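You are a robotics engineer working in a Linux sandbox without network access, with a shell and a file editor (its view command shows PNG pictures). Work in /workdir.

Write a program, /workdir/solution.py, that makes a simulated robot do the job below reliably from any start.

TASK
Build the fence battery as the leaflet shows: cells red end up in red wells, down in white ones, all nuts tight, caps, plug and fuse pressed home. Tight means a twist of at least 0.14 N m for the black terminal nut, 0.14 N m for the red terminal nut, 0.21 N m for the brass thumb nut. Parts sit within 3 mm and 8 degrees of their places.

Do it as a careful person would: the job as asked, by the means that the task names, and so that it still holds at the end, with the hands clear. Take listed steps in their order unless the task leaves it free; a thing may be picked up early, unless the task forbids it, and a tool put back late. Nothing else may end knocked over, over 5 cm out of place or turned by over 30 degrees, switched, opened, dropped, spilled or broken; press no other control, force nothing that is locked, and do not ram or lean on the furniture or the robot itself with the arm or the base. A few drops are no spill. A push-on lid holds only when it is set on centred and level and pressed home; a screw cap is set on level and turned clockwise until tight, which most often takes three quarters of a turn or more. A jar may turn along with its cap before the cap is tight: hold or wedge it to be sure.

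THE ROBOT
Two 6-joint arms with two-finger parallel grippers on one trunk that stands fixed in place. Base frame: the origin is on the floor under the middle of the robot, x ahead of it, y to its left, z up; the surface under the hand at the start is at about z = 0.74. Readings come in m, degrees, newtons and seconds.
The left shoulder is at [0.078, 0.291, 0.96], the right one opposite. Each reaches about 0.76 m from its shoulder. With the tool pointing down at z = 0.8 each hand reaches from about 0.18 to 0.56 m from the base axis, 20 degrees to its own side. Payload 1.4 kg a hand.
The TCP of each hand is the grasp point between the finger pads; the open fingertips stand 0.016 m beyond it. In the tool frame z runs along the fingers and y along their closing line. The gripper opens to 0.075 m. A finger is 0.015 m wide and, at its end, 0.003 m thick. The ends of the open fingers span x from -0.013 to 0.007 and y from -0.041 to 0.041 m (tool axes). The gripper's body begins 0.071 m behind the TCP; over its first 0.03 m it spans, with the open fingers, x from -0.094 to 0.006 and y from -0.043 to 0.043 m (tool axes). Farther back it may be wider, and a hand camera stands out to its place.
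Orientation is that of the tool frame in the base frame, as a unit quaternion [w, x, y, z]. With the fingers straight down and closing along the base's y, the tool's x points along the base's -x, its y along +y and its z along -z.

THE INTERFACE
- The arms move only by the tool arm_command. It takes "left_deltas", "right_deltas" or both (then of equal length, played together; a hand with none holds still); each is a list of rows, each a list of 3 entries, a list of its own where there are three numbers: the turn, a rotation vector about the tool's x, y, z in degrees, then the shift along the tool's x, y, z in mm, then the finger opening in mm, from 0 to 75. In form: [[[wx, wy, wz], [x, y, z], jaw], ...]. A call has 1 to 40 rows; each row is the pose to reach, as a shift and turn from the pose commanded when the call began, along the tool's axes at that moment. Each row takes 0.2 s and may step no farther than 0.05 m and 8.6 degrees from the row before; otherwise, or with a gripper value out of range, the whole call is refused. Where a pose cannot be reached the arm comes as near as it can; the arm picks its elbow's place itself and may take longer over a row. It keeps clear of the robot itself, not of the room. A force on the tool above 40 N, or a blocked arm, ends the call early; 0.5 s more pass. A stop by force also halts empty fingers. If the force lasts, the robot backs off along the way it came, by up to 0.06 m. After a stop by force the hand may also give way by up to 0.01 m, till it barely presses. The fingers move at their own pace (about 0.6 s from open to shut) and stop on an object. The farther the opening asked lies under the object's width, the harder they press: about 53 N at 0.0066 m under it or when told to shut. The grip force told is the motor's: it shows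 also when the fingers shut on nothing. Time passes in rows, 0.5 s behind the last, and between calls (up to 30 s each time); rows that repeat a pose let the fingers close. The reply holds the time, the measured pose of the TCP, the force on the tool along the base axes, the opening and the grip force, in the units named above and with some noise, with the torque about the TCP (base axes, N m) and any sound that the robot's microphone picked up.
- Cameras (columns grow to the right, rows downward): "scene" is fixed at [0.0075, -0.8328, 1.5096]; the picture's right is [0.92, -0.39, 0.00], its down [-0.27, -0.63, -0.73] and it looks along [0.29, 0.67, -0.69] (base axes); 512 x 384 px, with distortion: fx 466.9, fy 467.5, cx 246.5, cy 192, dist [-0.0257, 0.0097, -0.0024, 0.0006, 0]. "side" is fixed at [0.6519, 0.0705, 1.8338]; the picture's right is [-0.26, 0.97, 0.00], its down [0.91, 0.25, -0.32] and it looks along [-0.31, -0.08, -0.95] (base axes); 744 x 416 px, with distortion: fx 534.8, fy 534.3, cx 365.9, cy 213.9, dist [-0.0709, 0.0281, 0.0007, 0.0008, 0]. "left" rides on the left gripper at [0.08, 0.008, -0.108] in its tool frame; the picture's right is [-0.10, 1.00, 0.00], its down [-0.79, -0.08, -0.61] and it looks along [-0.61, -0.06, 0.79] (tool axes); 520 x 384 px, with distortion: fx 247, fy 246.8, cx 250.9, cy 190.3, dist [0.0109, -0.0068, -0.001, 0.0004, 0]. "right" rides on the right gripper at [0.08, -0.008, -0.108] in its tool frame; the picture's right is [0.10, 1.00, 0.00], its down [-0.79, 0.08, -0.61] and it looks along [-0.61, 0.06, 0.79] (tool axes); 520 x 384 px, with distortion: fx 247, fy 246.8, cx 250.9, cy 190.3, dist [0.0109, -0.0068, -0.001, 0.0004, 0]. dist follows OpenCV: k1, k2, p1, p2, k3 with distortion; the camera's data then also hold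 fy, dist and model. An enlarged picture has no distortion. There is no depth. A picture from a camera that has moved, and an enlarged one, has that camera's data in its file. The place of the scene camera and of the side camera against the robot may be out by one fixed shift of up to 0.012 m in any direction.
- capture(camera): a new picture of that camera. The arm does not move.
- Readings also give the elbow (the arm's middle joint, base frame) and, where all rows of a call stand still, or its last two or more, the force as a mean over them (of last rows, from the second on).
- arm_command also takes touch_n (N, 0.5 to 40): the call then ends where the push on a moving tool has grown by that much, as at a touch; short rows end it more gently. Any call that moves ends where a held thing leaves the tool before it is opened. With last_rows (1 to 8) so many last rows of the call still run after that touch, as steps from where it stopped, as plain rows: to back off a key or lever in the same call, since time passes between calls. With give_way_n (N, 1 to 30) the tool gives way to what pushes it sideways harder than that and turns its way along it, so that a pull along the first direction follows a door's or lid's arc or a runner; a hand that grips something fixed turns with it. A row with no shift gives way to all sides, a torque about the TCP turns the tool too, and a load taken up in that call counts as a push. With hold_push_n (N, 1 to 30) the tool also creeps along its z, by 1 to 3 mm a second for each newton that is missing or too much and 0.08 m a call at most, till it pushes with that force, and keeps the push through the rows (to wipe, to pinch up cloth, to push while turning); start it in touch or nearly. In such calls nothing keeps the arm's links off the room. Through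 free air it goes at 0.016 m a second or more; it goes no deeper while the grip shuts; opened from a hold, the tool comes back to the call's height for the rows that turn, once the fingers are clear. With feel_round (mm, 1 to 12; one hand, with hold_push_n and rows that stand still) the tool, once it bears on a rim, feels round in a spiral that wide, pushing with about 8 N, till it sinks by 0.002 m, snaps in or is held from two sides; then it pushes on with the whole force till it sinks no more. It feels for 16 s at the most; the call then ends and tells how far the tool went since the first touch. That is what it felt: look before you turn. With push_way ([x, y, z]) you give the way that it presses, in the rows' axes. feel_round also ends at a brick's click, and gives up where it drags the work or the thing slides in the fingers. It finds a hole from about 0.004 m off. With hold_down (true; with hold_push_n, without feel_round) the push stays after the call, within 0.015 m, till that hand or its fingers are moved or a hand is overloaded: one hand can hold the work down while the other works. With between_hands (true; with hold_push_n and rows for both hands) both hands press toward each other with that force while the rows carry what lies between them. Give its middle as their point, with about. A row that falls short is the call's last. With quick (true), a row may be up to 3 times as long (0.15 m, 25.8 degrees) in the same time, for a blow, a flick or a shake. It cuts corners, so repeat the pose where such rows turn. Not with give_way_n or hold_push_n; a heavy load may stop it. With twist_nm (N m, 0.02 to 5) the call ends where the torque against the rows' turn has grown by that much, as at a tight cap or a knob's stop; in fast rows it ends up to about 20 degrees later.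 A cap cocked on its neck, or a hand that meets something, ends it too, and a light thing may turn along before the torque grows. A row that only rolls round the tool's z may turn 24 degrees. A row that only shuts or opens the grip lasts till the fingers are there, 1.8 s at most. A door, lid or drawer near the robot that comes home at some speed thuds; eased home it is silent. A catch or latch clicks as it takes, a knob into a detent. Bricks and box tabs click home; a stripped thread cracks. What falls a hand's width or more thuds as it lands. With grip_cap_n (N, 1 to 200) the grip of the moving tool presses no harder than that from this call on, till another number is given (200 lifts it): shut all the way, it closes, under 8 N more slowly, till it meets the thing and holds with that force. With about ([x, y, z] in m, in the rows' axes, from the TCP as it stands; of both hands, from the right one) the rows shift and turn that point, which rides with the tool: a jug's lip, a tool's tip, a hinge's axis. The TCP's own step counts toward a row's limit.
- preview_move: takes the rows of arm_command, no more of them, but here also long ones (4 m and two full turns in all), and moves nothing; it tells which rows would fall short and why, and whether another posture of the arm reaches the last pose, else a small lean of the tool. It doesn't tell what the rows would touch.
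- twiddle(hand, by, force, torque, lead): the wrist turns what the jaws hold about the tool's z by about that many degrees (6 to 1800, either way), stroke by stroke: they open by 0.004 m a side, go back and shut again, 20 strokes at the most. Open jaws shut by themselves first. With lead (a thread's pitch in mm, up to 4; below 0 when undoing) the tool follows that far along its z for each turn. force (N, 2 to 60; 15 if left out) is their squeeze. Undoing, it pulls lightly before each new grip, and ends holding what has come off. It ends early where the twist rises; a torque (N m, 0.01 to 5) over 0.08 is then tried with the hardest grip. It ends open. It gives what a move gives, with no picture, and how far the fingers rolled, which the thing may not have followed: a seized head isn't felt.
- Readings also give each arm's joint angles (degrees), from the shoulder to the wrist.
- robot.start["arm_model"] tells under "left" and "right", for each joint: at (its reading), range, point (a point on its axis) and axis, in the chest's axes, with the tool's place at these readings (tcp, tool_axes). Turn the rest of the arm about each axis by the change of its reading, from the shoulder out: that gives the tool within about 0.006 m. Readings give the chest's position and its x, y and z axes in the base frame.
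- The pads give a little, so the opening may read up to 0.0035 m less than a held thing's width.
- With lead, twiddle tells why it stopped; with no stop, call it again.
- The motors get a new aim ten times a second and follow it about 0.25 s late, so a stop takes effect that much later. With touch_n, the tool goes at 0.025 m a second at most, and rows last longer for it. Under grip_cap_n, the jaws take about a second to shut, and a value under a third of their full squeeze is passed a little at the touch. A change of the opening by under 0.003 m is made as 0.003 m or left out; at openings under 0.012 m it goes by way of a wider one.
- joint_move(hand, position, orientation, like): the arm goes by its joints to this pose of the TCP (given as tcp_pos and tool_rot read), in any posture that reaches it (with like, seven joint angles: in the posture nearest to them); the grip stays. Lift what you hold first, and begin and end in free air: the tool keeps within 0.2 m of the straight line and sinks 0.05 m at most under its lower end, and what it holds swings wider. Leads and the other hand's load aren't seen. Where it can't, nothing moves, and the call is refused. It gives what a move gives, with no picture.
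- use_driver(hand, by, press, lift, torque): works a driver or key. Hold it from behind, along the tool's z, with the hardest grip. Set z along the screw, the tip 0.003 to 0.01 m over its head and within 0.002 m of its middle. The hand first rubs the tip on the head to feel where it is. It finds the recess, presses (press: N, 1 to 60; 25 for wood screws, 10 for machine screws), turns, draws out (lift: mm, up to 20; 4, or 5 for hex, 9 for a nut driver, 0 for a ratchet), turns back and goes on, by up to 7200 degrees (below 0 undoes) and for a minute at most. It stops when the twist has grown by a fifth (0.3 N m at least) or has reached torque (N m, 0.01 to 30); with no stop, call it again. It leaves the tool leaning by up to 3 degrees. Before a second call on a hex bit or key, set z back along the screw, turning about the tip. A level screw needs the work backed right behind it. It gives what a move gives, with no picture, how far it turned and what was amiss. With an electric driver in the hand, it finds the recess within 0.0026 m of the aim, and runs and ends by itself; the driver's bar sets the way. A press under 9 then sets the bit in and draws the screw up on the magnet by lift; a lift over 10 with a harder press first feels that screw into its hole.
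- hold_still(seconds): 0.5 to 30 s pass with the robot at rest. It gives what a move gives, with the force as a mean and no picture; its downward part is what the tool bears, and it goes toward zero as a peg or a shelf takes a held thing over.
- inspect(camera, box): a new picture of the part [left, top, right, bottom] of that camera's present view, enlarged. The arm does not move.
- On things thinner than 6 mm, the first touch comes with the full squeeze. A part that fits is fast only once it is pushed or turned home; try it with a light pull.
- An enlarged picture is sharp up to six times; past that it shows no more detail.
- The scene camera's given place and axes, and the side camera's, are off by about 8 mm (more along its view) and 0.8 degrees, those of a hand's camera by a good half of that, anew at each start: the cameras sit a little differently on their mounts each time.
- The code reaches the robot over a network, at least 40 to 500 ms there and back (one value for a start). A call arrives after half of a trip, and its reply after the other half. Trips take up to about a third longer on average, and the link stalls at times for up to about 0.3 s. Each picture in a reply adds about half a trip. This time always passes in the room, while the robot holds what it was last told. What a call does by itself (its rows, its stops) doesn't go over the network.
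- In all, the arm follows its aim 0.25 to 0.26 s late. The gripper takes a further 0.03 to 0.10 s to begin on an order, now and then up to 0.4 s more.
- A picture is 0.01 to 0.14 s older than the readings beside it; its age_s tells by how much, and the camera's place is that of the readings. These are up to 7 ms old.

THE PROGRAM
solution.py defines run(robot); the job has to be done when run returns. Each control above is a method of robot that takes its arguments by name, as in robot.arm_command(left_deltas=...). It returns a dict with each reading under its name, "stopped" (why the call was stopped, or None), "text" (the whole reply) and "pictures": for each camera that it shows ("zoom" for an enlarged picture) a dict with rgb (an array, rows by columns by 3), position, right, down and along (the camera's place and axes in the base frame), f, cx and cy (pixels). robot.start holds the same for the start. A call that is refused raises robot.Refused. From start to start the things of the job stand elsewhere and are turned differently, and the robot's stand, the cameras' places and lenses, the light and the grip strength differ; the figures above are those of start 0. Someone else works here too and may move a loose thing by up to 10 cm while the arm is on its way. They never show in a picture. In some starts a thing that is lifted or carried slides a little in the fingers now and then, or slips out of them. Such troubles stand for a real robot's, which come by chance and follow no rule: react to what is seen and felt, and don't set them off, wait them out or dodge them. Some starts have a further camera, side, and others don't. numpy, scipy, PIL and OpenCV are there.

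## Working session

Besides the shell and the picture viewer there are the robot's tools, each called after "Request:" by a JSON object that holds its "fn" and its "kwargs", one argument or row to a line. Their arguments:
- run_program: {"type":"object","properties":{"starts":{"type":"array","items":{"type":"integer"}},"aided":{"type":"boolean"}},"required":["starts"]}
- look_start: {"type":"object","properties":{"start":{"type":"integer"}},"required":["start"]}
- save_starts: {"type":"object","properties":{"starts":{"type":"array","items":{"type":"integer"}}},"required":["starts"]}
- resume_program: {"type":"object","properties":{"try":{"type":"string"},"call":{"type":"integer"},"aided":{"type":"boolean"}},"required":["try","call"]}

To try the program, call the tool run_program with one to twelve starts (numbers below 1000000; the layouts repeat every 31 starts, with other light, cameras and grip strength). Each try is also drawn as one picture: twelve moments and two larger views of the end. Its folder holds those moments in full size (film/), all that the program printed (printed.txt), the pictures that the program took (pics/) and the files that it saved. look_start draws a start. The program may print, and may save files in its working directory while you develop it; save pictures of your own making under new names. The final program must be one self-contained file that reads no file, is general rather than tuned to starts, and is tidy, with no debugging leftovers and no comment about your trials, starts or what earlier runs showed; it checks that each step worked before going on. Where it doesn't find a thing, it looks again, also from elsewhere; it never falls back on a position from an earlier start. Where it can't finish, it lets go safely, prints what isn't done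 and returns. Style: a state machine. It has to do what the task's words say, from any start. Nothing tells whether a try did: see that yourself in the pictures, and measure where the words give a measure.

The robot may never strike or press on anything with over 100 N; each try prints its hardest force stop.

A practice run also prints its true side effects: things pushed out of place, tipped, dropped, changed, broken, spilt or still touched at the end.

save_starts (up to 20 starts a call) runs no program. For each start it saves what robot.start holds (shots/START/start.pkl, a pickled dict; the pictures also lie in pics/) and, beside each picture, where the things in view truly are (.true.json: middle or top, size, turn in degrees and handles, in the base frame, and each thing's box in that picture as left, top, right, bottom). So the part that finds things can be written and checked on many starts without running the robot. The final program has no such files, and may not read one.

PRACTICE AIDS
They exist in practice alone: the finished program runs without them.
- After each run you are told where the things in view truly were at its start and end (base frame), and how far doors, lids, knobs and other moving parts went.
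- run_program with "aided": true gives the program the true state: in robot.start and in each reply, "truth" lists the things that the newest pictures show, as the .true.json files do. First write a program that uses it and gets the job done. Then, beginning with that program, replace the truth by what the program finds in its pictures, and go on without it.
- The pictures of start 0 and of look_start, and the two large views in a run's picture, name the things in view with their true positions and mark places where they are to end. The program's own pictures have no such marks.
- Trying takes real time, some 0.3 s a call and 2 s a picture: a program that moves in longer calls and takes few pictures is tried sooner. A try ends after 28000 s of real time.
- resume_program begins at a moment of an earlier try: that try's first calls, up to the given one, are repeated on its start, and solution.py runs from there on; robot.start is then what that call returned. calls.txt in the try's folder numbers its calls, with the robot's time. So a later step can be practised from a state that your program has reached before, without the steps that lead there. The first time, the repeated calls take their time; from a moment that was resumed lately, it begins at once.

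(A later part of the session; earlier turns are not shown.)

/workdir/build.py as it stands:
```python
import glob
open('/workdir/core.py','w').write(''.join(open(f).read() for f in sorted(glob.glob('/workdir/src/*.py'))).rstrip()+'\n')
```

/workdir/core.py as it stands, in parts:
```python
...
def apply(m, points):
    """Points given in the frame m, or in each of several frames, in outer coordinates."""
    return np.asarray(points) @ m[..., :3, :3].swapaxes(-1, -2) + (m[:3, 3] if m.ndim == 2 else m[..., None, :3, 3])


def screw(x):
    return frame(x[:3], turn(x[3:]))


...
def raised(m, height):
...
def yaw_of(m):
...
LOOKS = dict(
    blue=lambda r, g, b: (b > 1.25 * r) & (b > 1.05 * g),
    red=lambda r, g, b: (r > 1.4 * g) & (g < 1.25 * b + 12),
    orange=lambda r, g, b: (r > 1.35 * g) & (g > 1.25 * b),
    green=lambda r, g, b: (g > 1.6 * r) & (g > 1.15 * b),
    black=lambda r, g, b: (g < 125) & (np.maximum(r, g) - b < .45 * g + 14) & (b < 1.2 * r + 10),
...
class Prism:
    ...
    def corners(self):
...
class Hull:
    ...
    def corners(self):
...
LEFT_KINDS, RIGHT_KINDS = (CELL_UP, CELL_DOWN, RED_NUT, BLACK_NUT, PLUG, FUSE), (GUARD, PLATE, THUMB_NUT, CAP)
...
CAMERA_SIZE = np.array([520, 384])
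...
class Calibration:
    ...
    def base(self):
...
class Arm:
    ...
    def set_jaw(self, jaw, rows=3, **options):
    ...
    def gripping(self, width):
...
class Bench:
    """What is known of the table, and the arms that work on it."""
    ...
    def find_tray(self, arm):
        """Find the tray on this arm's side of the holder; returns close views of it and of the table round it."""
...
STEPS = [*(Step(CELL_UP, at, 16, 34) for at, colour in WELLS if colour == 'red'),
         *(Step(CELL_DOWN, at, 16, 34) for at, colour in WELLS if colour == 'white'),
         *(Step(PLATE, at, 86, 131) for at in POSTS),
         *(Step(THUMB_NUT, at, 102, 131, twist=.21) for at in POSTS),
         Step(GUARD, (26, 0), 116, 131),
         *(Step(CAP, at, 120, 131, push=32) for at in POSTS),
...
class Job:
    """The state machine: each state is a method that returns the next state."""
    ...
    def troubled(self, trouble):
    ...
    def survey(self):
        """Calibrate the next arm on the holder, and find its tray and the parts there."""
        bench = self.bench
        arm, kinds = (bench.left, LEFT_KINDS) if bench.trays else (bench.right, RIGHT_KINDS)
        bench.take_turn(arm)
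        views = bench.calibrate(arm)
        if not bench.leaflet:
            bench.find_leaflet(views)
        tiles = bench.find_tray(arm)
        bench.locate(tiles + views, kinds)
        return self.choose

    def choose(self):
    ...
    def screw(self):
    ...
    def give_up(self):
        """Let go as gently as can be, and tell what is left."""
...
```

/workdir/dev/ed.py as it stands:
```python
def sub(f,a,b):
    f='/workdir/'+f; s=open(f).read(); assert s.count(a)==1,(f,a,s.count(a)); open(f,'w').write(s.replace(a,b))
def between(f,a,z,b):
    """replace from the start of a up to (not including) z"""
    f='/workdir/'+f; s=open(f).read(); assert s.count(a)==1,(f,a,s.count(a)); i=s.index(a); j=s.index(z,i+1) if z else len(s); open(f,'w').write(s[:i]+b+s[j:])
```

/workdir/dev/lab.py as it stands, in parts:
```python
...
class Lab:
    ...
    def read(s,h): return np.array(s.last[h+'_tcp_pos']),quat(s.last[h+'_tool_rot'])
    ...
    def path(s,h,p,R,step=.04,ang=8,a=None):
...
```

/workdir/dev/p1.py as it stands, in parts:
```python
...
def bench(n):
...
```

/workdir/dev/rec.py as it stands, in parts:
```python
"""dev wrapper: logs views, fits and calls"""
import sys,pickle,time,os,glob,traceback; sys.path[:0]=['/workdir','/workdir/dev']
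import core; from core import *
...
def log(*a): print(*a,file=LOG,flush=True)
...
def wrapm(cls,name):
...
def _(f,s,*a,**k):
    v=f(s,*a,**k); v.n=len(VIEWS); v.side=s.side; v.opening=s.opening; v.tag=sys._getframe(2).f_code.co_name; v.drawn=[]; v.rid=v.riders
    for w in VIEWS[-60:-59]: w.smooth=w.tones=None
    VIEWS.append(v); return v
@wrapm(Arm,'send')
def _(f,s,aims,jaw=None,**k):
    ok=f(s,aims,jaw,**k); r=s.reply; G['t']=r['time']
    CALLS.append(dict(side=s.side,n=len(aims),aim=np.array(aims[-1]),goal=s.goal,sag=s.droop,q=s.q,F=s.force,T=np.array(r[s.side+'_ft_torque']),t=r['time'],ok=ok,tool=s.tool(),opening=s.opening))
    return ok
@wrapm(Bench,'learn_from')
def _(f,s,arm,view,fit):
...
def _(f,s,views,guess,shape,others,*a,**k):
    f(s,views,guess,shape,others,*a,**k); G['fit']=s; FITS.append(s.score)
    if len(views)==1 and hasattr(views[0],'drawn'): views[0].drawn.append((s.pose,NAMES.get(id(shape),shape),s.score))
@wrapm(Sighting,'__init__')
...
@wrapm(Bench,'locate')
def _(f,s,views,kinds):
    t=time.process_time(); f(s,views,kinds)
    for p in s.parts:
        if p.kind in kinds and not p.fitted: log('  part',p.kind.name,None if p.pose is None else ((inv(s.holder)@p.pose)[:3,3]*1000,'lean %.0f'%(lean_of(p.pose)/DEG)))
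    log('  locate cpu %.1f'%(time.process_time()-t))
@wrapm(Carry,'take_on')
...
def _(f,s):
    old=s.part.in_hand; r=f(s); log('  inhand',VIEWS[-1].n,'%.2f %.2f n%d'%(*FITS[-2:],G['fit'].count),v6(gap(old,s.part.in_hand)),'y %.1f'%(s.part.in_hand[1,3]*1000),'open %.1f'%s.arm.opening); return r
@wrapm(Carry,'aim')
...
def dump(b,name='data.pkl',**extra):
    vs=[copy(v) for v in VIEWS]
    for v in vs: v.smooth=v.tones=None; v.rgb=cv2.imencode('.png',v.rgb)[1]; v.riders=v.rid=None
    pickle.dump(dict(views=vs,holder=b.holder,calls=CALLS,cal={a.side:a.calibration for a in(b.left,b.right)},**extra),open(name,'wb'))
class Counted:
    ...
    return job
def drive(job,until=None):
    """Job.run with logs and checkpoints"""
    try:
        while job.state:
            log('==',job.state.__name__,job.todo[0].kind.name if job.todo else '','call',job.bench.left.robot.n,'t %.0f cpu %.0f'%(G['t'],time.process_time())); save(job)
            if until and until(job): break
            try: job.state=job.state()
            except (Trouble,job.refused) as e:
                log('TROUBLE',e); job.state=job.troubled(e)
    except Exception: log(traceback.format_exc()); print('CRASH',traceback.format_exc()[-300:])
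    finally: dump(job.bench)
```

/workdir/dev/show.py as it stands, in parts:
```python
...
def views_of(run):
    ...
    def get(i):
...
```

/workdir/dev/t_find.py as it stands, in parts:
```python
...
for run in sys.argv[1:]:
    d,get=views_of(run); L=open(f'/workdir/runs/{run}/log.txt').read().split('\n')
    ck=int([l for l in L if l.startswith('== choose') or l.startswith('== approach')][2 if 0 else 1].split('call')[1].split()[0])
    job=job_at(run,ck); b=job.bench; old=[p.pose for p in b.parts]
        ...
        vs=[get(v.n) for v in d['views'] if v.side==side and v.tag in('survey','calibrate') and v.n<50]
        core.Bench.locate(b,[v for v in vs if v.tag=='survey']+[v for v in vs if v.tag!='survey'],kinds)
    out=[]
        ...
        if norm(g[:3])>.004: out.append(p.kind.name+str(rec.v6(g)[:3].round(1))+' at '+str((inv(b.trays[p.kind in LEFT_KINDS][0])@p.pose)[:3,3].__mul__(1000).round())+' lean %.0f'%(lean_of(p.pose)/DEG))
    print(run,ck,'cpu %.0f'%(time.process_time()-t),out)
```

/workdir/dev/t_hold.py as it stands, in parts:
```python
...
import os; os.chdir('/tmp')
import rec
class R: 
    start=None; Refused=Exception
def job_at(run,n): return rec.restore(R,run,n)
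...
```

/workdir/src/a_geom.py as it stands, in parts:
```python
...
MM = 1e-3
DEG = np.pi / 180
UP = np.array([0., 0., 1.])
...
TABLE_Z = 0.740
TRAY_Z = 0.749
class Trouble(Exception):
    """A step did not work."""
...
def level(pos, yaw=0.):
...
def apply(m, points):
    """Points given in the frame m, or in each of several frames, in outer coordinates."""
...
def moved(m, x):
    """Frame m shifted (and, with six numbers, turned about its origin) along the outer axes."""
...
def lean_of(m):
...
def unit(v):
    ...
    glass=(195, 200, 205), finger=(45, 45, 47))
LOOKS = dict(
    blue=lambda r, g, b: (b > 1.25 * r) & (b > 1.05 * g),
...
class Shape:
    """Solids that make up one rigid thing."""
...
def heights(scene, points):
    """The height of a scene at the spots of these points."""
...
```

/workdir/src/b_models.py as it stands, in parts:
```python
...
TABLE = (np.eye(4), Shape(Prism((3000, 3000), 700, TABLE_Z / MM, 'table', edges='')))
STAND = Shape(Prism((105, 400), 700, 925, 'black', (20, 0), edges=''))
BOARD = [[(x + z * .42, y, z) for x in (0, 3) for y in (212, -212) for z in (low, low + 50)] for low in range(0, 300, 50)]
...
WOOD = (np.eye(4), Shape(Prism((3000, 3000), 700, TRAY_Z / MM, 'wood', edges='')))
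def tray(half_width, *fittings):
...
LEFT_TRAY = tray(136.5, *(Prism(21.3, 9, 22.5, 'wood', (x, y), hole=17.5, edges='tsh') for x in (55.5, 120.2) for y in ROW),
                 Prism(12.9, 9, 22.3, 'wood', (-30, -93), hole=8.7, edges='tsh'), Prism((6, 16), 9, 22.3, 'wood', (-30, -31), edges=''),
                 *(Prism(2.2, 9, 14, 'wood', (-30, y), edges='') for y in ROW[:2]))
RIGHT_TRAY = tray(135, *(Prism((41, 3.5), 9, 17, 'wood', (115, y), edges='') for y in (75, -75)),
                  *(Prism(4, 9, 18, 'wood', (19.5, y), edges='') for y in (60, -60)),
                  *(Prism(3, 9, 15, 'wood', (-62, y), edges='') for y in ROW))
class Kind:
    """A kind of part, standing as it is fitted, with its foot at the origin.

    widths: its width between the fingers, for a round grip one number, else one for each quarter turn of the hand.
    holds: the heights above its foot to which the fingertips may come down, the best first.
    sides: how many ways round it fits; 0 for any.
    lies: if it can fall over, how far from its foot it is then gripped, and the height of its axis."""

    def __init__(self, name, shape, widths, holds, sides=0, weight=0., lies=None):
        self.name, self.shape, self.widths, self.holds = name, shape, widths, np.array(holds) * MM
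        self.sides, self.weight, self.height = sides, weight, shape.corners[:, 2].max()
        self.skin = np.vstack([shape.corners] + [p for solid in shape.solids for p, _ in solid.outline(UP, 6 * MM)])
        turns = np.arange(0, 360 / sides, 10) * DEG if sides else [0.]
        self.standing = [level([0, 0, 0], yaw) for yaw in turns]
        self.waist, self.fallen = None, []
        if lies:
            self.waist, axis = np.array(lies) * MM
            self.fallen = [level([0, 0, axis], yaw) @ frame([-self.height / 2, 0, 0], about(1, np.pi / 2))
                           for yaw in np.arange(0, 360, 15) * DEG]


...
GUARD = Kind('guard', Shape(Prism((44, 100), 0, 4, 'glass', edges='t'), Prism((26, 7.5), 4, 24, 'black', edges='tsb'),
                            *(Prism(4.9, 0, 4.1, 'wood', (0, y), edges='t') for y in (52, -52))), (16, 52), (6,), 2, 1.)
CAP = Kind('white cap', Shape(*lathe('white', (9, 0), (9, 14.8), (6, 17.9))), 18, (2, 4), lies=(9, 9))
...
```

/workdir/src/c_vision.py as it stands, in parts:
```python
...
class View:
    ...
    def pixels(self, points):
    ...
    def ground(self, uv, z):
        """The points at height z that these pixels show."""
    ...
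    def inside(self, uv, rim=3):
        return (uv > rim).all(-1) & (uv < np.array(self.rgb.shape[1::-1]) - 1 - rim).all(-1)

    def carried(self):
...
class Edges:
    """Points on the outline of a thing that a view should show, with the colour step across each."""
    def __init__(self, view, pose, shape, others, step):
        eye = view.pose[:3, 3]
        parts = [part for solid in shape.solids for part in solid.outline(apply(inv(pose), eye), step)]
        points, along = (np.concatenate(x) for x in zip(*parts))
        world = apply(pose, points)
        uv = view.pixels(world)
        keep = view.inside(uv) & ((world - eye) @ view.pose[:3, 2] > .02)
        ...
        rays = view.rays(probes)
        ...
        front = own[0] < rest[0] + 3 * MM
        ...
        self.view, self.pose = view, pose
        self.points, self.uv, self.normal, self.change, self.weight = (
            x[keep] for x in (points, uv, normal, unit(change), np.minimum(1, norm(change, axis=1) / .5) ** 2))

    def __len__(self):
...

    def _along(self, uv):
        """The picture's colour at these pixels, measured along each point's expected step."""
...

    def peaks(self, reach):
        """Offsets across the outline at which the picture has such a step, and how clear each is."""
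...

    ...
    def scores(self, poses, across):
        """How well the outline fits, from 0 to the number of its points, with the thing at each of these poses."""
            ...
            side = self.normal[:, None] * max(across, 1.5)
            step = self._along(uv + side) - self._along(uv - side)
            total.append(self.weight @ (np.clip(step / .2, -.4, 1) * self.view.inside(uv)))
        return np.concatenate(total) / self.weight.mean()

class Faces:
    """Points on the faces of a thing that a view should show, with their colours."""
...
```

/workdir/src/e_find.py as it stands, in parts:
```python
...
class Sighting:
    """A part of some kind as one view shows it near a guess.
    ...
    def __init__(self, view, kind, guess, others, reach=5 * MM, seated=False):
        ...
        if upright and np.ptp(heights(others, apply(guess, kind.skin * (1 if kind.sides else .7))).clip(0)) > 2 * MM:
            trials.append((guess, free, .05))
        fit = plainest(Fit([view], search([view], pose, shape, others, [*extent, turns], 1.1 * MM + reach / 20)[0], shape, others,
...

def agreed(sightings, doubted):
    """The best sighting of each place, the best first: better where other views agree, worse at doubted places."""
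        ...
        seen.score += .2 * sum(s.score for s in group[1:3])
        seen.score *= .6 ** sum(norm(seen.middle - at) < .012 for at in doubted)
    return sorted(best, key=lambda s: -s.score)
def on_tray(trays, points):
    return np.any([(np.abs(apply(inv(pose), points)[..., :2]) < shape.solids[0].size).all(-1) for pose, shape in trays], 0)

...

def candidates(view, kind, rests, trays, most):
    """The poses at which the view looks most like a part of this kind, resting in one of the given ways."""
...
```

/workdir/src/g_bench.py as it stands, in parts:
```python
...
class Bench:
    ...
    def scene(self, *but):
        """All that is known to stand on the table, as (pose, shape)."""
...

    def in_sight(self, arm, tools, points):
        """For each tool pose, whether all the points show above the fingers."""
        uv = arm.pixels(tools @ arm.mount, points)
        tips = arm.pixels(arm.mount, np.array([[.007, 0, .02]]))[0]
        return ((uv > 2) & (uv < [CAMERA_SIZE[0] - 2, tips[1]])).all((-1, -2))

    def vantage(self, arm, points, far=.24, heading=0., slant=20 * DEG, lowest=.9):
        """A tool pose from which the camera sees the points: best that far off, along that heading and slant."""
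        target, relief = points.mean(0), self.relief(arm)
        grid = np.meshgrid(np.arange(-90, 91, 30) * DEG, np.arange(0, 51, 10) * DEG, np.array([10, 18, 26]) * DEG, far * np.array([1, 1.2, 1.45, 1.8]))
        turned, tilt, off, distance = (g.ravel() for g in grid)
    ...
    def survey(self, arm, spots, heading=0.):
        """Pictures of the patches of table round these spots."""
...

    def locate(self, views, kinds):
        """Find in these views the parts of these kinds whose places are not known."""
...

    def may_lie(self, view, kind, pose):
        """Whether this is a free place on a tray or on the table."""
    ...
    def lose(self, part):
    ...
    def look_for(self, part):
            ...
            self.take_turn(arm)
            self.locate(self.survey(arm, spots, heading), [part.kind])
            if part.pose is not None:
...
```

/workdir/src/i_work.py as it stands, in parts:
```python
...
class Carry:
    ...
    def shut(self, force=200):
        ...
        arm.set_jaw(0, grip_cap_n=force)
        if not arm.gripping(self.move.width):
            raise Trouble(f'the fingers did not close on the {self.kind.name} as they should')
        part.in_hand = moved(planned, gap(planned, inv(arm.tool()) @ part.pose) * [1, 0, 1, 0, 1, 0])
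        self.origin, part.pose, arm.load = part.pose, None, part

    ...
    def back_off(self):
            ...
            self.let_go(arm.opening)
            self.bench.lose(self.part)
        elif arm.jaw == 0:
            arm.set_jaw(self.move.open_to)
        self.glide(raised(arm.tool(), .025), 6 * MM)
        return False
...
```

```bash
cd /workdir && cat > /tmp/e.py <<'E'
import sys; sys.path[:0]=['/workdir/dev']
from ed import *
# gloss
sub('src/a_geom.py',"LOOKS = dict(","GLOSSY = ['brass', 'copper']\nLOOKS = dict(")
sub('src/c_vision.py',"""        self.points, self.uv, self.normal, self.change, self.weight = (
            x[keep] for x in (points, uv, normal, unit(change), np.minimum(1, norm(change, axis=1) / .5) ** 2))
""","""        glossy = np.isin(own[2], GLOSSY).reshape(4, -1)[:2].any(0)
        self.points, self.uv, self.normal, self.change, self.weight, self.glossy = (
            x[keep] for x in (points, uv, normal, unit(change), np.minimum(1, norm(change, axis=1) / .5) ** 2, glossy))
""")
between('src/c_vision.py',"    def _along(self, uv):","    def peaks(","")
sub('src/c_vision.py',"""            step = self._along(uv + side) - self._along(uv - side)
""","""            change = self.view.sample(self.view.tones, uv + side) - self.view.sample(self.view.tones, uv - side)
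            step = np.einsum('pkc,pc->pk', change, self.change)
            step[self.glossy] = np.maximum(step[self.glossy], .6 * norm(change[self.glossy], axis=2))
""")
sub('src/e_find.py',"trials.append((guess, free, .05))","trials.append((guess, free * [1, 1, 2.5], .05))")
between('src/e_find.py',"def candidates(",None,'''def candidates(view, kind, rests, trays, known, most):
    """The poses, with their scores, at which the view looks most like a part of this kind that rests in one of the given ways.

    What is known to stand on the table is less likely to be it."""
    size, middle = np.array(view.rgb.shape[1::-1]), kind.height / 2
    stride = max(3, 2.5 * MM * view.f / norm(view.ground(size / 2, TRAY_Z)[0] - view.pose[:3, 3]))
    grid = np.stack(np.meshgrid(*(np.arange(stride, n, stride) for n in size)), -1).reshape(-1, 2)
    found = []
    for backdrop, z in ((WOOD, TRAY_Z), (TABLE, TABLE_Z)):
        spots, centre = (view.ground(uv, z + middle) - middle * UP for uv in (grid, size / 2))
        spots = spots[on_tray(trays, spots) == (backdrop is WOOD)]
        vacant = np.where(heights(known, spots) > TRAY_Z, .5, 1) if len(spots) else None
        for rest in rests if len(spots) else ():
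            poses, sample = moved(rest, spots), moved(rest, centre[0])
            likeness = Faces(view, sample, kind.shape, []).likeness(poses, 5)
            like = np.flatnonzero(likeness > .45)
            edges = Edges(view, sample, kind.shape, [backdrop], kind.shape.radius / 7) if len(like) else ()
            if len(edges):
                score = edges.scores(poses[like], .7 * stride) / len(edges) * (likeness * vacant)[like]
                found += [(score[k], poses[like[k]]) for k in np.argsort(-score)[:60] if score[k] > .2]
    chosen = []
    for score, pose in sorted(found, key=lambda f: -f[0]):
        if len(chosen) < most and all(norm(apply(pose, kind.shape.middle) - apply(p, kind.shape.middle)) > .02 for _, p in chosen):
            chosen.append((score, pose))
    return chosen
''')
between('src/g_bench.py',"    def locate(self, views, kinds):","    def may_lie(",'''    def locate(self, views, kinds, least=.45):
        """Find in these views the parts of these kinds whose places are not known."""
        for kind in kinds:
            missing = [p for p in self.parts if p.kind is kind and p.pose is None and p.in_hand is None]
            known, sightings = [thing for thing in self.scene()[1:] if thing[1] not in (LEFT_TRAY, RIGHT_TRAY)], []
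            for rests in (kind.standing, kind.fallen) if missing else ():
                found = [(score, view, pose) for view in views for score, pose in candidates(view, kind, rests, self.trays, known, len(missing) + 1)
                         if self.may_lie(view, kind, pose)]
                found = sorted(found, key=lambda f: -f[0])[:5 * len(missing) + 3]
                sightings += [Sighting(view, kind, pose, self.scene()) for _, view, pose in found]
                best = agreed(sightings, [at for k, at in self.doubted if k is kind])
                if len(best) >= len(missing) and best[len(missing) - 1].score > .6:
                    break
            for part, seen in zip(missing, best if missing else ()):
                part.pose = seen.pose if seen.score > least else None

''')
sub('src/g_bench.py',"self.locate(self.survey(arm, spots, heading), [part.kind])","self.locate(self.survey(arm, spots, heading), [part.kind], .3 if heading else .45)")
between('src/g_bench.py',"    def in_sight(","    def vantage(",'''    def in_sight(self, arm, tools, points):
        """For each tool pose, whether all the points show above the fingers and, where they can, beyond the shelf."""
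        camera = tools @ arm.mount
        uv, tips = arm.pixels(camera, points), arm.pixels(arm.mount, np.array([[.007, 0, .02]]))[0]
        eye, spots = (apply(inv(arm.calibration.base()), p) for p in (camera[..., None, :3, 3], points))
        passing = spots + (eye - spots) * (SHELF_EDGE[2] - spots[:, 2:]) / (eye[..., 2:] - spots[:, 2:])
        hidden = (passing[..., 0] < SHELF_EDGE[0]) & (spots[:, 0] > SHELF_EDGE[0] + .03)
        return ((uv > 2) & (uv < [CAMERA_SIZE[0] - 2, tips[1]])).all((-1, -2)) & ~hidden.any(-1)

''')
sub('src/b_models.py',"STAND = Shape(","SHELF_EDGE = np.array([.135, 0, .86])\nSTAND = Shape(")
sub('src/b_models.py',"""    lies: if it can fall over, how far from its foot it is then gripped, and the height of its axis.\"\"\"

    def __init__(self, name, shape, widths, holds, sides=0, weight=0., lies=None):""","""    lies: if it can fall over, how far from its foot it is then gripped, and the height of its axis.
    perch: how high its rests hold it over the tray.\"\"\"

    def __init__(self, name, shape, widths, holds, sides=0, weight=0., lies=None, perch=0.):""")
sub('src/b_models.py',"self.standing = [level([0, 0, 0], yaw) for yaw in turns]","self.standing = [level(perch * MM * UP, yaw) for yaw in turns]")
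sub('src/b_models.py',"(16, 52), (6,), 2, 1.)","(16, 52), (6,), 2, 1., perch=7)")
sub('src/i_work.py',"""        if not arm.gripping(self.move.width):
            raise Trouble(f'the fingers did not close""","""        if not arm.gripping(self.move.width):
            arm.set_jaw(self.move.open_to)
            self.bench.lose(part)
            raise Trouble(f'the fingers did not close""")
sub('src/i_work.py',"""            self.bench.lose(self.part)
        elif arm.jaw == 0:
            arm.set_jaw(self.move.open_to)
""","""            self.bench.lose(self.part)
""")
sub('dev/rec.py',"""def _(f,s,views,kinds):
    t=time.process_time(); f(s,views,kinds)
    for p in s.parts:
        if p.kind in kinds and not p.fitted: log('  part',p.kind.name,None if p.pose is None else ((inv(s.holder)@p.pose)[:3,3]*1000,'lean %.0f'%(lean_of(p.pose)/DEG)))
    log('  locate cpu %.1f'%(time.process_time()-t))""","""def _(f,s,views,kinds,*a):
    t=time.process_time()
    for k in kinds:
        G['agreed']=[]; f(s,views,[k],*a)
        log('  locate',k.name,'scores',' '.join('%.2f'%x.score for x in G['agreed'][:6]),*(None if p.pose is None else ((inv(s.holder)@p.pose)[:3,3].__mul__(1000).round(),round(lean_of(p.pose)/DEG)) for p in s.parts if p.kind is k and not p.fitted))
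    log('  locate cpu %.1f'%(time.process_time()-t))
_ag=core.agreed
def agreed(*a): G['agreed']=r=_ag(*a); return r
core.agreed=agreed""")
sub('dev/t_find.py',"    print(run,ck,","    print(run,[' '.join(l.split('scores')[1].split('(')[0].split()) for l in open('/tmp/log%d.txt'%os.getpid()) if 'scores' in l][-10:])\n    print(run,ck,")
sub('dev/t_hold.py',"import rec\n","import rec; rec.LOG=open('/tmp/log%d.txt'%os.getpid(),'w')\n")
E
python3 /tmp/e.py && python3 build.py && (python3 dev/t_find.py 032_start0 032_start15 032_start21 & python3 dev/t_find.py 032_start5 032_start3 032_start7; wait)
```

```text
032_start5 ['0.88 0.25 0.14 0.08 0.00 0.00', '1.05 1.03 0.27 0.05 0.02 0.00', '1.07 1.07 0.12 0.06 0.00', '0.84 0.83 0.34 0.21 0.18 0.14', '0.95 0.94 0.81 0.78', '1.00 0.96 0.93 0.90', '0.89 0.17 0.00 0.00 0.00 0.00', '0.93 0.60 0.52 0.52 0.47 0.02', '0.85', '1.07 0.46 0.39 0.33 0.21 0.18']
032_start5 106 cpu 54 ['cell, red end down[ 4.2 -1.6 -6. ] at [62. 27.  0.] lean 3', 'brass thumb nut[ 3.3 -5.7  2.7] at [-60.  36.   8.] lean 0', 'white cap[  7.3  -5.1 -11.4] at [ -51. -135.    1.] lean 7', 'plug[-2.7  1.8  3.3] at [-113. -121.    8.] lean 0']
032_start3 ['0.97 0.15 0.09 0.09 0.07 0.06', '1.11 1.04 0.54 0.28 0.27 0.00', '1.12 1.03 0.53 0.21 0.03 0.00', '0.97 0.91 0.54 0.43 0.36 0.00', '0.92 0.79 0.75 0.73 0.47 0.11', '1.02 1.00 0.97 0.96', '0.97 0.00 0.00 0.00 0.00', '1.11 0.53 0.48 0.29 0.07 0.01', '0.97', '1.10 0.57 0.35 0.30 0.00']
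032_start3 111 cpu 67 ['brass thumb nut[ 0.3  1.3 -4.2] at [-59.  99.   6.] lean 0']
032_start7 ['0.93 0.15 0.13 0.11 0.05 0.00', '1.14 1.08 0.29 0.00 0.00', '1.14 1.10 0.33 0.31 0.15 0.04', '1.04 0.87 0.58 0.55 0.34 0.34', '1.01 0.88 0.85 0.66', '0.99 0.98 0.98 0.98 0.00', '1.05 0.16 0.00 0.00', '0.81 0.45 0.07 0.03 0.00 0.00', '1.00', '0.89 0.31 0.20 0.15 0.12 0.00']
032_start7 109 cpu 56 []
032_start0 ['0.61 0.47 0.21 0.09 0.02 0.00', '0.85 0.77 0.42 0.25 0.03 0.00', '1.11 0.59 0.40 0.00 0.00 0.00', '1.04 0.84 0.23 0.00 0.00 0.00', '1.04 0.97 0.89 0.87', '1.02 0.99 0.97 0.95', '0.97 0.02 0.00 0.00 0.00', '0.85 0.45 0.41 0.41 0.21 0.07', '0.68 0.12 0.10 0.09 0.00 0.00', '0.75 0.38 0.32 0.27 0.23 0.19']
032_start0 111 cpu 98 ['link plate[ 6.2 -4.  -0.8] at [21. 60.  7.] lean 0', 'brass thumb nut[-17.6  80.2  -0.5] at [-70. 116.   7.] lean 0', 'red terminal nut[ 3.7 -0.5  2.5] at [-30.  27.   8.] lean 0']
032_start15 ['0.90 0.00 0.00 0.00 0.00 0.00', '1.12 1.01 0.11 0.00 0.00 0.00', '1.06 1.05 0.01 0.01 0.00 0.00', '0.90 0.85 0.38 0.02 0.00 0.00', '1.02 0.86 0.85 0.70', '1.00 1.00 0.97 0.78', '0.98 0.05 0.00 0.00 0.00 0.00', '0.99 0.08 0.03 0.00', '0.87 0.24 0.22 0.05', '1.09 0.34 0.28 0.24 0.23 0.18']
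032_start15 107 cpu 59 []
032_start21 ['0.96 0.12 0.10 0.08 0.00 0.00', '1.11 1.11 0.27 0.01 0.01', '1.11 1.11 0.43 0.28 0.18 0.05', '0.98 0.86 0.61 0.24 0.12 0.07', '0.92 0.91 0.83 0.79 0.67 0.43', '1.08 0.97 0.90 0.82', '0.95 0.00 0.00 0.00 0.00 0.00', '1.00 0.54 0.35 0.13 0.03 0.00', '1.03 0.30 0.19 0.18 0.11', '0.88 0.65 0.49 0.33 0.28 0.15']
032_start21 111 cpu 92 ['cell, red end up[ 6.5  3.4 -0.6] at [143. -81.  -0.] lean 4', 'white cap[157.1 191.1  -4.8] at [ 46. 194.   8.] lean 82']
```

```bash
cd /workdir && cat > /tmp/e.py <<'E'
import sys; sys.path[:0]=['/workdir/dev']
from ed import *
sub('src/e_find.py',"trials.append((guess, free * [1, 1, 2.5], .05))","trials.append((raised(guess, 2 * MM), free * [1, 1, 1.4], .05))")
sub('src/e_find.py',"< shape.solids[0].size).all(-1)","< shape.solids[0].size + 6 * MM).all(-1)")
sub('src/e_find.py',"""def candidates(view, kind, rests, trays, known, most):
    \"\"\"The poses, with their scores, at which the view looks most like a part of this kind that rests in one of the given ways.

    What is known to stand on the table is less likely to be it.\"\"\"
""","""def vacancy(known, spots):
    \"\"\"How likely a part is to be at each spot: less so where another thing is known to stand.\"\"\"
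    return np.where(heights(known, spots) > TABLE_Z + 2 * MM, .55, 1)


def candidates(view, kind, rests, trays, known, most):
    \"\"\"The poses, with their scores, at which the view looks most like a part of this kind that rests in one of the given ways.\"\"\"
""")
sub('src/e_find.py',"vacant = np.where(heights(known, spots) > TRAY_Z, .5, 1) if len(spots) else None","vacant = vacancy(known, spots) if len(spots) else None")
sub('src/e_find.py',"def agreed(sightings, doubted):","def agreed(sightings, known, doubted):")
sub('src/e_find.py',"seen.score *= .6 ** sum(","seen.score *= vacancy(known, seen.middle[None])[0] * .6 ** sum(")
sub('src/g_bench.py',"best = agreed(sightings, [at","best = agreed(sightings, known, [at")
E
python3 /tmp/e.py && python3 build.py && cd /workdir && python3 -m cProfile -o /tmp/prof.out dev/t_find.py 032_start21 && python3 -c "
import pstats; p=pstats.Stats('/tmp/prof.out'); p.sort_stats('cumtime').print_stats(28)" | tail -34 | cut -c1-150
```

```text
032_start21 ['0.96 0.21 0.10 0.08 0.00 0.00', '1.11 1.11 0.22 0.18 0.01', '1.11 1.11 0.28 0.24 0.18 0.00', '0.86 0.67 0.13 0.07 0.06 0.04', '0.92 0.90 0.83 0.79 0.67 0.43', '1.08 0.97 0.90 0.82', '0.95 0.46 0.00 0.00 0.00 0.00', '1.00 0.54 0.35 0.13 0.03 0.00', '1.03 0.26 0.19 0.18 0.16 0.11', '0.88 0.65 0.28 0.27 0.13 0.00']
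032_start21 111 cpu 100 []
   Ordered by: cumulative time
   List reduced from 2431 to 28 due to restriction <28>

   ncalls  tottime  percall  cumtime  percall filename:lineno(function)
    383/1    0.004    0.000   98.162   98.162 {built-in method builtins.exec}
        1    0.002    0.002   98.162   98.162 dev/t_find.py:1(<module>)
    340/2    0.002    0.000   96.848   48.424 /workdir/dev/rec.py:11(<lambda>)
        2    0.006    0.003   96.848   48.424 /workdir/dev/rec.py:42(_)
       10    0.035    0.003   96.836    9.684 /workdir/core.py:1301(locate)
      245    0.863    0.004   84.656    0.346 /workdir/core.py:1052(candidates)
     3229    2.817    0.001   39.635    0.012 /workdir/core.py:525(scores)
     4229    0.550    0.000   23.210    0.005 /workdir/core.py:551(likeness)
   124315   21.517    0.000   21.605    0.000 /workdir/core.py:57(apply)
    26372   10.251    0.000   21.299    0.001 /workdir/core.py:455(pixels)
    17234    3.837    0.000   19.912    0.001 /workdir/core.py:235(cast)
   537294   19.051    0.000   19.051    0.000 {method 'reduce' of 'numpy.ufunc' objects}
     3850    0.488    0.000   16.508    0.004 /workdir/core.py:484(__init__)
    11833    2.179    0.000   12.696    0.001 /workdir/core.py:473(inside)
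      123    0.002    0.000   11.434    0.093 /workdir/dev/rec.py:30(_)
      123    0.006    0.000   11.432    0.093 /workdir/core.py:1008(__init__)
    25434    0.032    0.000   10.719    0.000 {method 'all' of 'numpy.ndarray' objects}
      123    0.001    0.000   10.704    0.087 /workdir/core.py:614(plainest)
      338    0.007    0.000   10.702    0.032 /workdir/core.py:1016(<genexpr>)
    95858    1.050    0.000   10.526    0.000 /workdir/core.py:153(hit)
    15332    0.078    0.000    9.779    0.001 /workdir/core.py:468(sample)
    15332    9.070    0.001    9.070    0.001 {remap}
   112541    3.269    0.000    8.240    0.000 /workdir/core.py:141(_walls)
     4229    0.282    0.000    6.807    0.002 /workdir/core.py:541(__init__)
      215    0.004    0.000    6.703    0.031 /workdir/dev/rec.py:26(_)
      215    0.190    0.001    6.698    0.031 /workdir/core.py:586(__init__)
     1076    0.040    0.000    5.644    0.005 /workdir/core.py:250(heights)
```

```bash
cd /workdir && cat > /tmp/e.py <<'E'
import sys; sys.path[:0]=['/workdir/dev']
from ed import *
between('src/a_geom.py',"    return np.asarray(points) @ m[..., :3, :3].swapaxes","def screw(","""    points = np.asarray(points)
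    if m.ndim == 2:
        return (points.reshape(-1, 3) @ m[:3, :3].T + m[:3, 3]).reshape(points.shape)
    turned = (m[..., :3, :3].reshape(-1, 3) @ points.reshape(-1, 3).T).reshape(m.shape[:-2] + (3, -1))
    return (turned + m[..., :3, 3:]).swapaxes(-1, -2)


""")
sub('src/c_vision.py',"""        return (uv > rim).all(-1) & (uv < np.array(self.rgb.shape[1::-1]) - 1 - rim).all(-1)
""","""        u, v, (rows, columns) = uv[..., 0], uv[..., 1], self.rgb.shape[:2]
        return (u > rim) & (v > rim) & (u < columns - 1 - rim) & (v < rows - 1 - rim)
""")
between('src/e_find.py',"    found = []\n    for backdrop, z","    chosen = []\n    for score, pose","""    main = max(kind.shape.solids, key=lambda solid: solid.colour in LOOKS and np.ptp(solid.corners(), axis=0).prod())
    tint = LOOKS[main.colour](*np.moveaxis(view.smooth, -1, 0)).astype(np.float32)
    grid = grid[view.sample(cv2.blur(tint, (int(8 * stride),) * 2), grid[None])[0] > .08]
    found = []
    for backdrop, z in ((WOOD, TRAY_Z), (TABLE, TABLE_Z)) if len(grid) else ():
        spots, centre = (view.ground(uv, z + middle) - middle * UP for uv in (grid, size / 2))
        spots = spots[on_tray(trays, spots) == (backdrop is WOOD)]
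        vacant = vacancy(known, spots) if len(spots) else None
        for rest in rests if len(spots) else ():
            poses, sample = moved(rest, spots), moved(rest, centre[0])
            likeness = Faces(view, sample, kind.shape, []).likeness(poses, 5)
            like = np.flatnonzero(likeness > .45)
            edges = Edges(view, sample, kind.shape, [backdrop], kind.shape.radius / 5) if len(like) else ()
            if len(edges):
                score = edges.scores(poses[like], .7 * stride) / len(edges) * (likeness * vacant)[like]
                found += [(score[k], poses[like[k]]) for k in np.argsort(-score)[:60] if score[k] > .2]
""")
sub('src/j_job.py',"""        tiles = bench.find_tray(arm)
        bench.locate(tiles + views, kinds)
""","""        tiles = bench.find_tray(arm)
        bench.locate(tiles, kinds, .6)
        bench.locate(tiles + views, kinds)
""")
sub('dev/t_find.py',"core.Bench.locate(b,[v for v in vs if v.tag=='survey']+[v for v in vs if v.tag!='survey'],kinds)","core.Bench.locate(b,[v for v in vs if v.tag=='survey'],kinds,.6); core.Bench.locate(b,vs,kinds)")
sub('dev/t_find.py',"if 'scores' in l][-10:])","if 'scores' in l and l.split('scores')[1].strip()[:1] in '01'][-10:])")
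E
python3 /tmp/e.py && python3 build.py && python3 - <<'E'
from core import *
for k in LEFT_KINDS+RIGHT_KINDS: print(k.name,max(k.shape.solids, key=lambda solid: solid.colour in LOOKS and np.ptp(solid.corners(), axis=0).prod()).colour,end='; ')
E
(python3 dev/t_find.py 032_start0 032_start15 032_start21 & python3 dev/t_find.py 032_start5 032_start3 032_start7; wait)
```

```text
cell, red end up blue; cell, red end down blue; red terminal nut red; black terminal nut black; plug black; fuse orange; guard black; link plate copper; brass thumb nut brass; white cap white; 032_start5 ['0.88 0.12 0.08 0.08 0.05 0.04', '1.11 1.05 0.34 0.22 0.21 0.15', '1.09 1.07 0.20 0.14 0.07 0.07', '0.83 0.82 0.34 0.18 0.12 0.11', '0.95 0.86 0.73 0.72', '0.90 0.82 0.81 0.70', '0.89 0.00 0.00 0.00 0.00', '1.01 0.48 0.47 0.43 0.23', '0.85', '1.07 0.22 0.00 0.00']
032_start5 106 cpu 16 ['cell, red end down[-2.5 -3.6  1.4] at [ 58. -33.   8.] lean 0', 'plug[-2.7  1.8  3.3] at [-113. -121.    8.] lean 0']
032_start3 ['0.97 0.71 0.10 0.09 0.07 0.07', '1.11 1.04 0.23 0.19 0.17 0.17', '1.12 0.87 0.21 0.21 0.20 0.17', '1.10 1.06 0.26 0.25 0.25 0.24', '0.75 0.75 0.71 0.61', '0.99 0.97 0.96 0.92', '0.97 0.00 0.00 0.00 0.00', '1.11 0.39 0.32 0.25', '0.90', '1.12 0.23 0.00 0.00']
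032_start3 111 cpu 16 ['cell, red end up[-9.6 -7.1  5.9] at [123. -96.   8.] lean 0']
032_start7 ['1.07 0.12 0.11 0.07 0.06 0.05', '1.13 1.08 0.22 0.22 0.09 0.04', '1.14 1.10 0.18 0.17 0.15 0.13', '1.04 0.87 0.24 0.24 0.19 0.19', '1.00 0.88 0.85 0.66', '0.99 0.98 0.98 0.96', '1.05 0.00 0.00 0.00 0.00', '1.18 0.51 0.49 0.48 0.46 0.46', '1.00', '1.05 0.30 0.00 0.00 0.00 0.00']
032_start7 109 cpu 15 []
032_start0 ['0.82 0.79 0.38 0.17 0.15', '1.11 0.58 0.43 0.25 0.24 0.20', '1.04 0.97 0.30 0.29 0.16 0.15', '0.58 0.43 0.20 0.18 0.09 0.08', '1.02 0.89 0.87 0.86', '0.99 0.97 0.95 0.77', '0.97 0.03 0.02 0.00', '0.90 0.41 0.37 0.20 0.13', '0.68', '0.74 0.33 0.20 0.09 0.09']
032_start0 111 cpu 40 ['link plate[ 6.2 -4.  -0.8] at [21. 60.  7.] lean 0', 'brass thumb nut[-17.6  80.2  -0.5] at [-70. 116.   7.] lean 0', 'red terminal nut[ 3.7 -0.5  2.5] at [-30.  27.   8.] lean 0', 'fuse[ 5.9 -1.2 -1.7] at [-27. -36.   6.] lean 2']
032_start15 ['1.04 0.10 0.07 0.05 0.04 0.03', '1.12 1.01 0.14 0.12 0.06 0.02', '1.06 1.05 0.20 0.16 0.15 0.15', '1.04 1.04 0.25 0.22 0.11 0.00', '0.89 0.86 0.84 0.70', '1.01 1.00 0.97 0.78', '0.98 0.05 0.00 0.00 0.00 0.00', '0.99 0.52 0.41 0.29', '0.89', '1.05 0.28 0.21 0.20 0.18 0.16']
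032_start15 107 cpu 17 []
032_start21 ['0.96 0.13 0.11 0.09 0.06 0.03', '1.11 1.07 0.33 0.26 0.21', '1.11 1.11 0.15 0.14 0.08', '0.86 0.78 0.32 0.24 0.09 0.08', '0.83 0.81 0.72 0.67 0.17', '0.98 0.90 0.81 0.68', '0.95 0.15 0.04 0.00 0.00 0.00', '1.00 0.47 0.42 0.28', '0.81 0.11', '0.88 0.27 0.26 0.23 0.21']
032_start21 111 cpu 20 ['cell, red end up[ 5.6 59.5 -1.6] at [121.  28.   8.] lean 0']
```

```bash
cd /workdir && cat > dev/t_c.py <<'E'
from t_hold import *
run,name=sys.argv[1],sys.argv[2]; kind=getattr(core,name); d,get=views_of(run); L=open(f'/workdir/runs/{run}/log.txt').read().split('\n')
ck=int([l for l in L if l.startswith('== choose') or l.startswith('== approach')][1].split('call')[1].split()[0]); b=job_at(run,ck).bench
ks=LEFT_KINDS if kind in LEFT_KINDS else RIGHT_KINDS
for p in b.parts:
    if p.kind in ks[ks.index(kind):]: p.pose=None
tray=b.trays[kind in LEFT_KINDS][0]; known=[t for t in b.scene()[1:] if t[1] not in(LEFT_TRAY,RIGHT_TRAY)]
for n in [v.n for v in d['views'] if v.tag=='survey' and v.side==('left' if kind in LEFT_KINDS else 'right')][:12]:
    v=get(n)
    for rests in(kind.standing,kind.fallen):
        for sc,pose in candidates(v,kind,rests,b.trays,known,3) if rests else ():
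            s=Sighting(v,kind,pose,b.scene()); f=rec.G['fit']
            if s.score>.3: print(n,'up' if rests is kind.standing else 'lie','%.2f'%sc,(inv(tray)@pose)[:3,3].__mul__(1000).round(),b.may_lie(v,kind,pose),'%.2f n%d'%(s.score,f.count),(inv(tray)@s.pose)[:3,3].__mul__(1000).round(),round(yaw_of(inv(tray)@s.pose)/DEG),round(lean_of(s.pose)/DEG))
E
python3 dev/t_c.py 032_start0 GUARD & python3 dev/t_c.py 032_start3 GUARD >/tmp/o2; wait; echo; cat /tmp/o2
```

```text
18 up 0.40 [121.  -3.  16.] True 0.61 n532 [117.  -2.  15.] 0 0
21 up 0.25 [125.   1.  16.] True 0.38 n329 [116.   0.  14.] -180 0

18 up 0.91 [116.  -4.  16.] True 0.82 n505 [117.  -3.  16.] -1 0
19 up 0.35 [171.  53.  16.] True 0.45 n261 [171.  54.  15.] 89 0
20 up 0.30 [167.  55.  16.] True 0.62 n194 [170.  56.  15.] 90 1
21 up 0.77 [114.   1.  16.] True 0.79 n318 [116.   0.  16.] 0 0
```

```bash
cd /workdir && cat > /tmp/e.py <<'E'
import sys; sys.path[:0]=['/workdir/dev']
from ed import *
sub('dev/rec.py',"""v.drawn=[]; v.rid=v.riders
    for w in VIEWS[-60:-59]: w.smooth=w.tones=None
    VIEWS.append(v); return v
""","""v.drawn=[]
    c=copy(v); c.smooth=c.tones=c.riders=None; c.rgb=cv2.imencode('.jpg',v.rgb,[cv2.IMWRITE_JPEG_QUALITY,95,cv2.IMWRITE_JPEG_SAMPLING_FACTOR,cv2.IMWRITE_JPEG_SAMPLING_FACTOR_444])[1]
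    VIEWS.append(c); return v
@wrapm(Bench,'calibrate')
def _(f,s,arm):
    vs=f(s,arm)
    for v in vs: VIEWS[v.n].pose=v.pose
    return vs
""")
between('dev/rec.py',"    vs=[copy(v) for v in VIEWS]","    pickle.dump(dict(views","    vs=VIEWS\n")
sub('dev/rec.py',"""                log('TROUBLE',e); job.state=job.troubled(e)
""","""                log('TROUBLE',e); job.state=job.troubled(e)
                if skip and job.troubles>=skip and job.todo and len(job.bench.trays)==2:
                    job.give_up(); log('SKIPPED',job.todo.pop(0).kind.name); job.part=job.carry=None; job.troubles=0; job.state=job.choose
""")
sub('dev/rec.py',"def drive(job,until=None):","def drive(job,until=None,skip=0):")
sub('dev/rec.py',"if len(views)==1 and hasattr(views[0],'drawn'):","if len(views)==1 and hasattr(views[0],'drawn') and len(views[0].drawn)<6:")
E
python3 /tmp/e.py && cat > solution.py <<'E'
import sys; sys.path[:0]=['/workdir/dev']
from rec import *
def run(robot):
    job=Job(Counted(robot)); job.todo=[STEPS[i] for i in (13,14,17,18)]
    drive(job,skip=3)
E
cp -r src bak/036; df -h /workdir | tail -1; du -sh runs; (nohup sh -c 'sleep 150; ps aux --sort=-%cpu | head -12 | cut -c1-200 > /tmp/ps.txt; free -m >> /tmp/ps.txt' >/dev/null 2>&1 &) ; python3 -c "import sys; sys.path[:0]=['dev']; import os; os.chdir('/tmp'); sys.path[:0]=['/workdir/dev']; import rec; print('ok')"
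```

```text
/dev/vda        252G  5.8G   76G   8% /
4.1G	runs
ok
```

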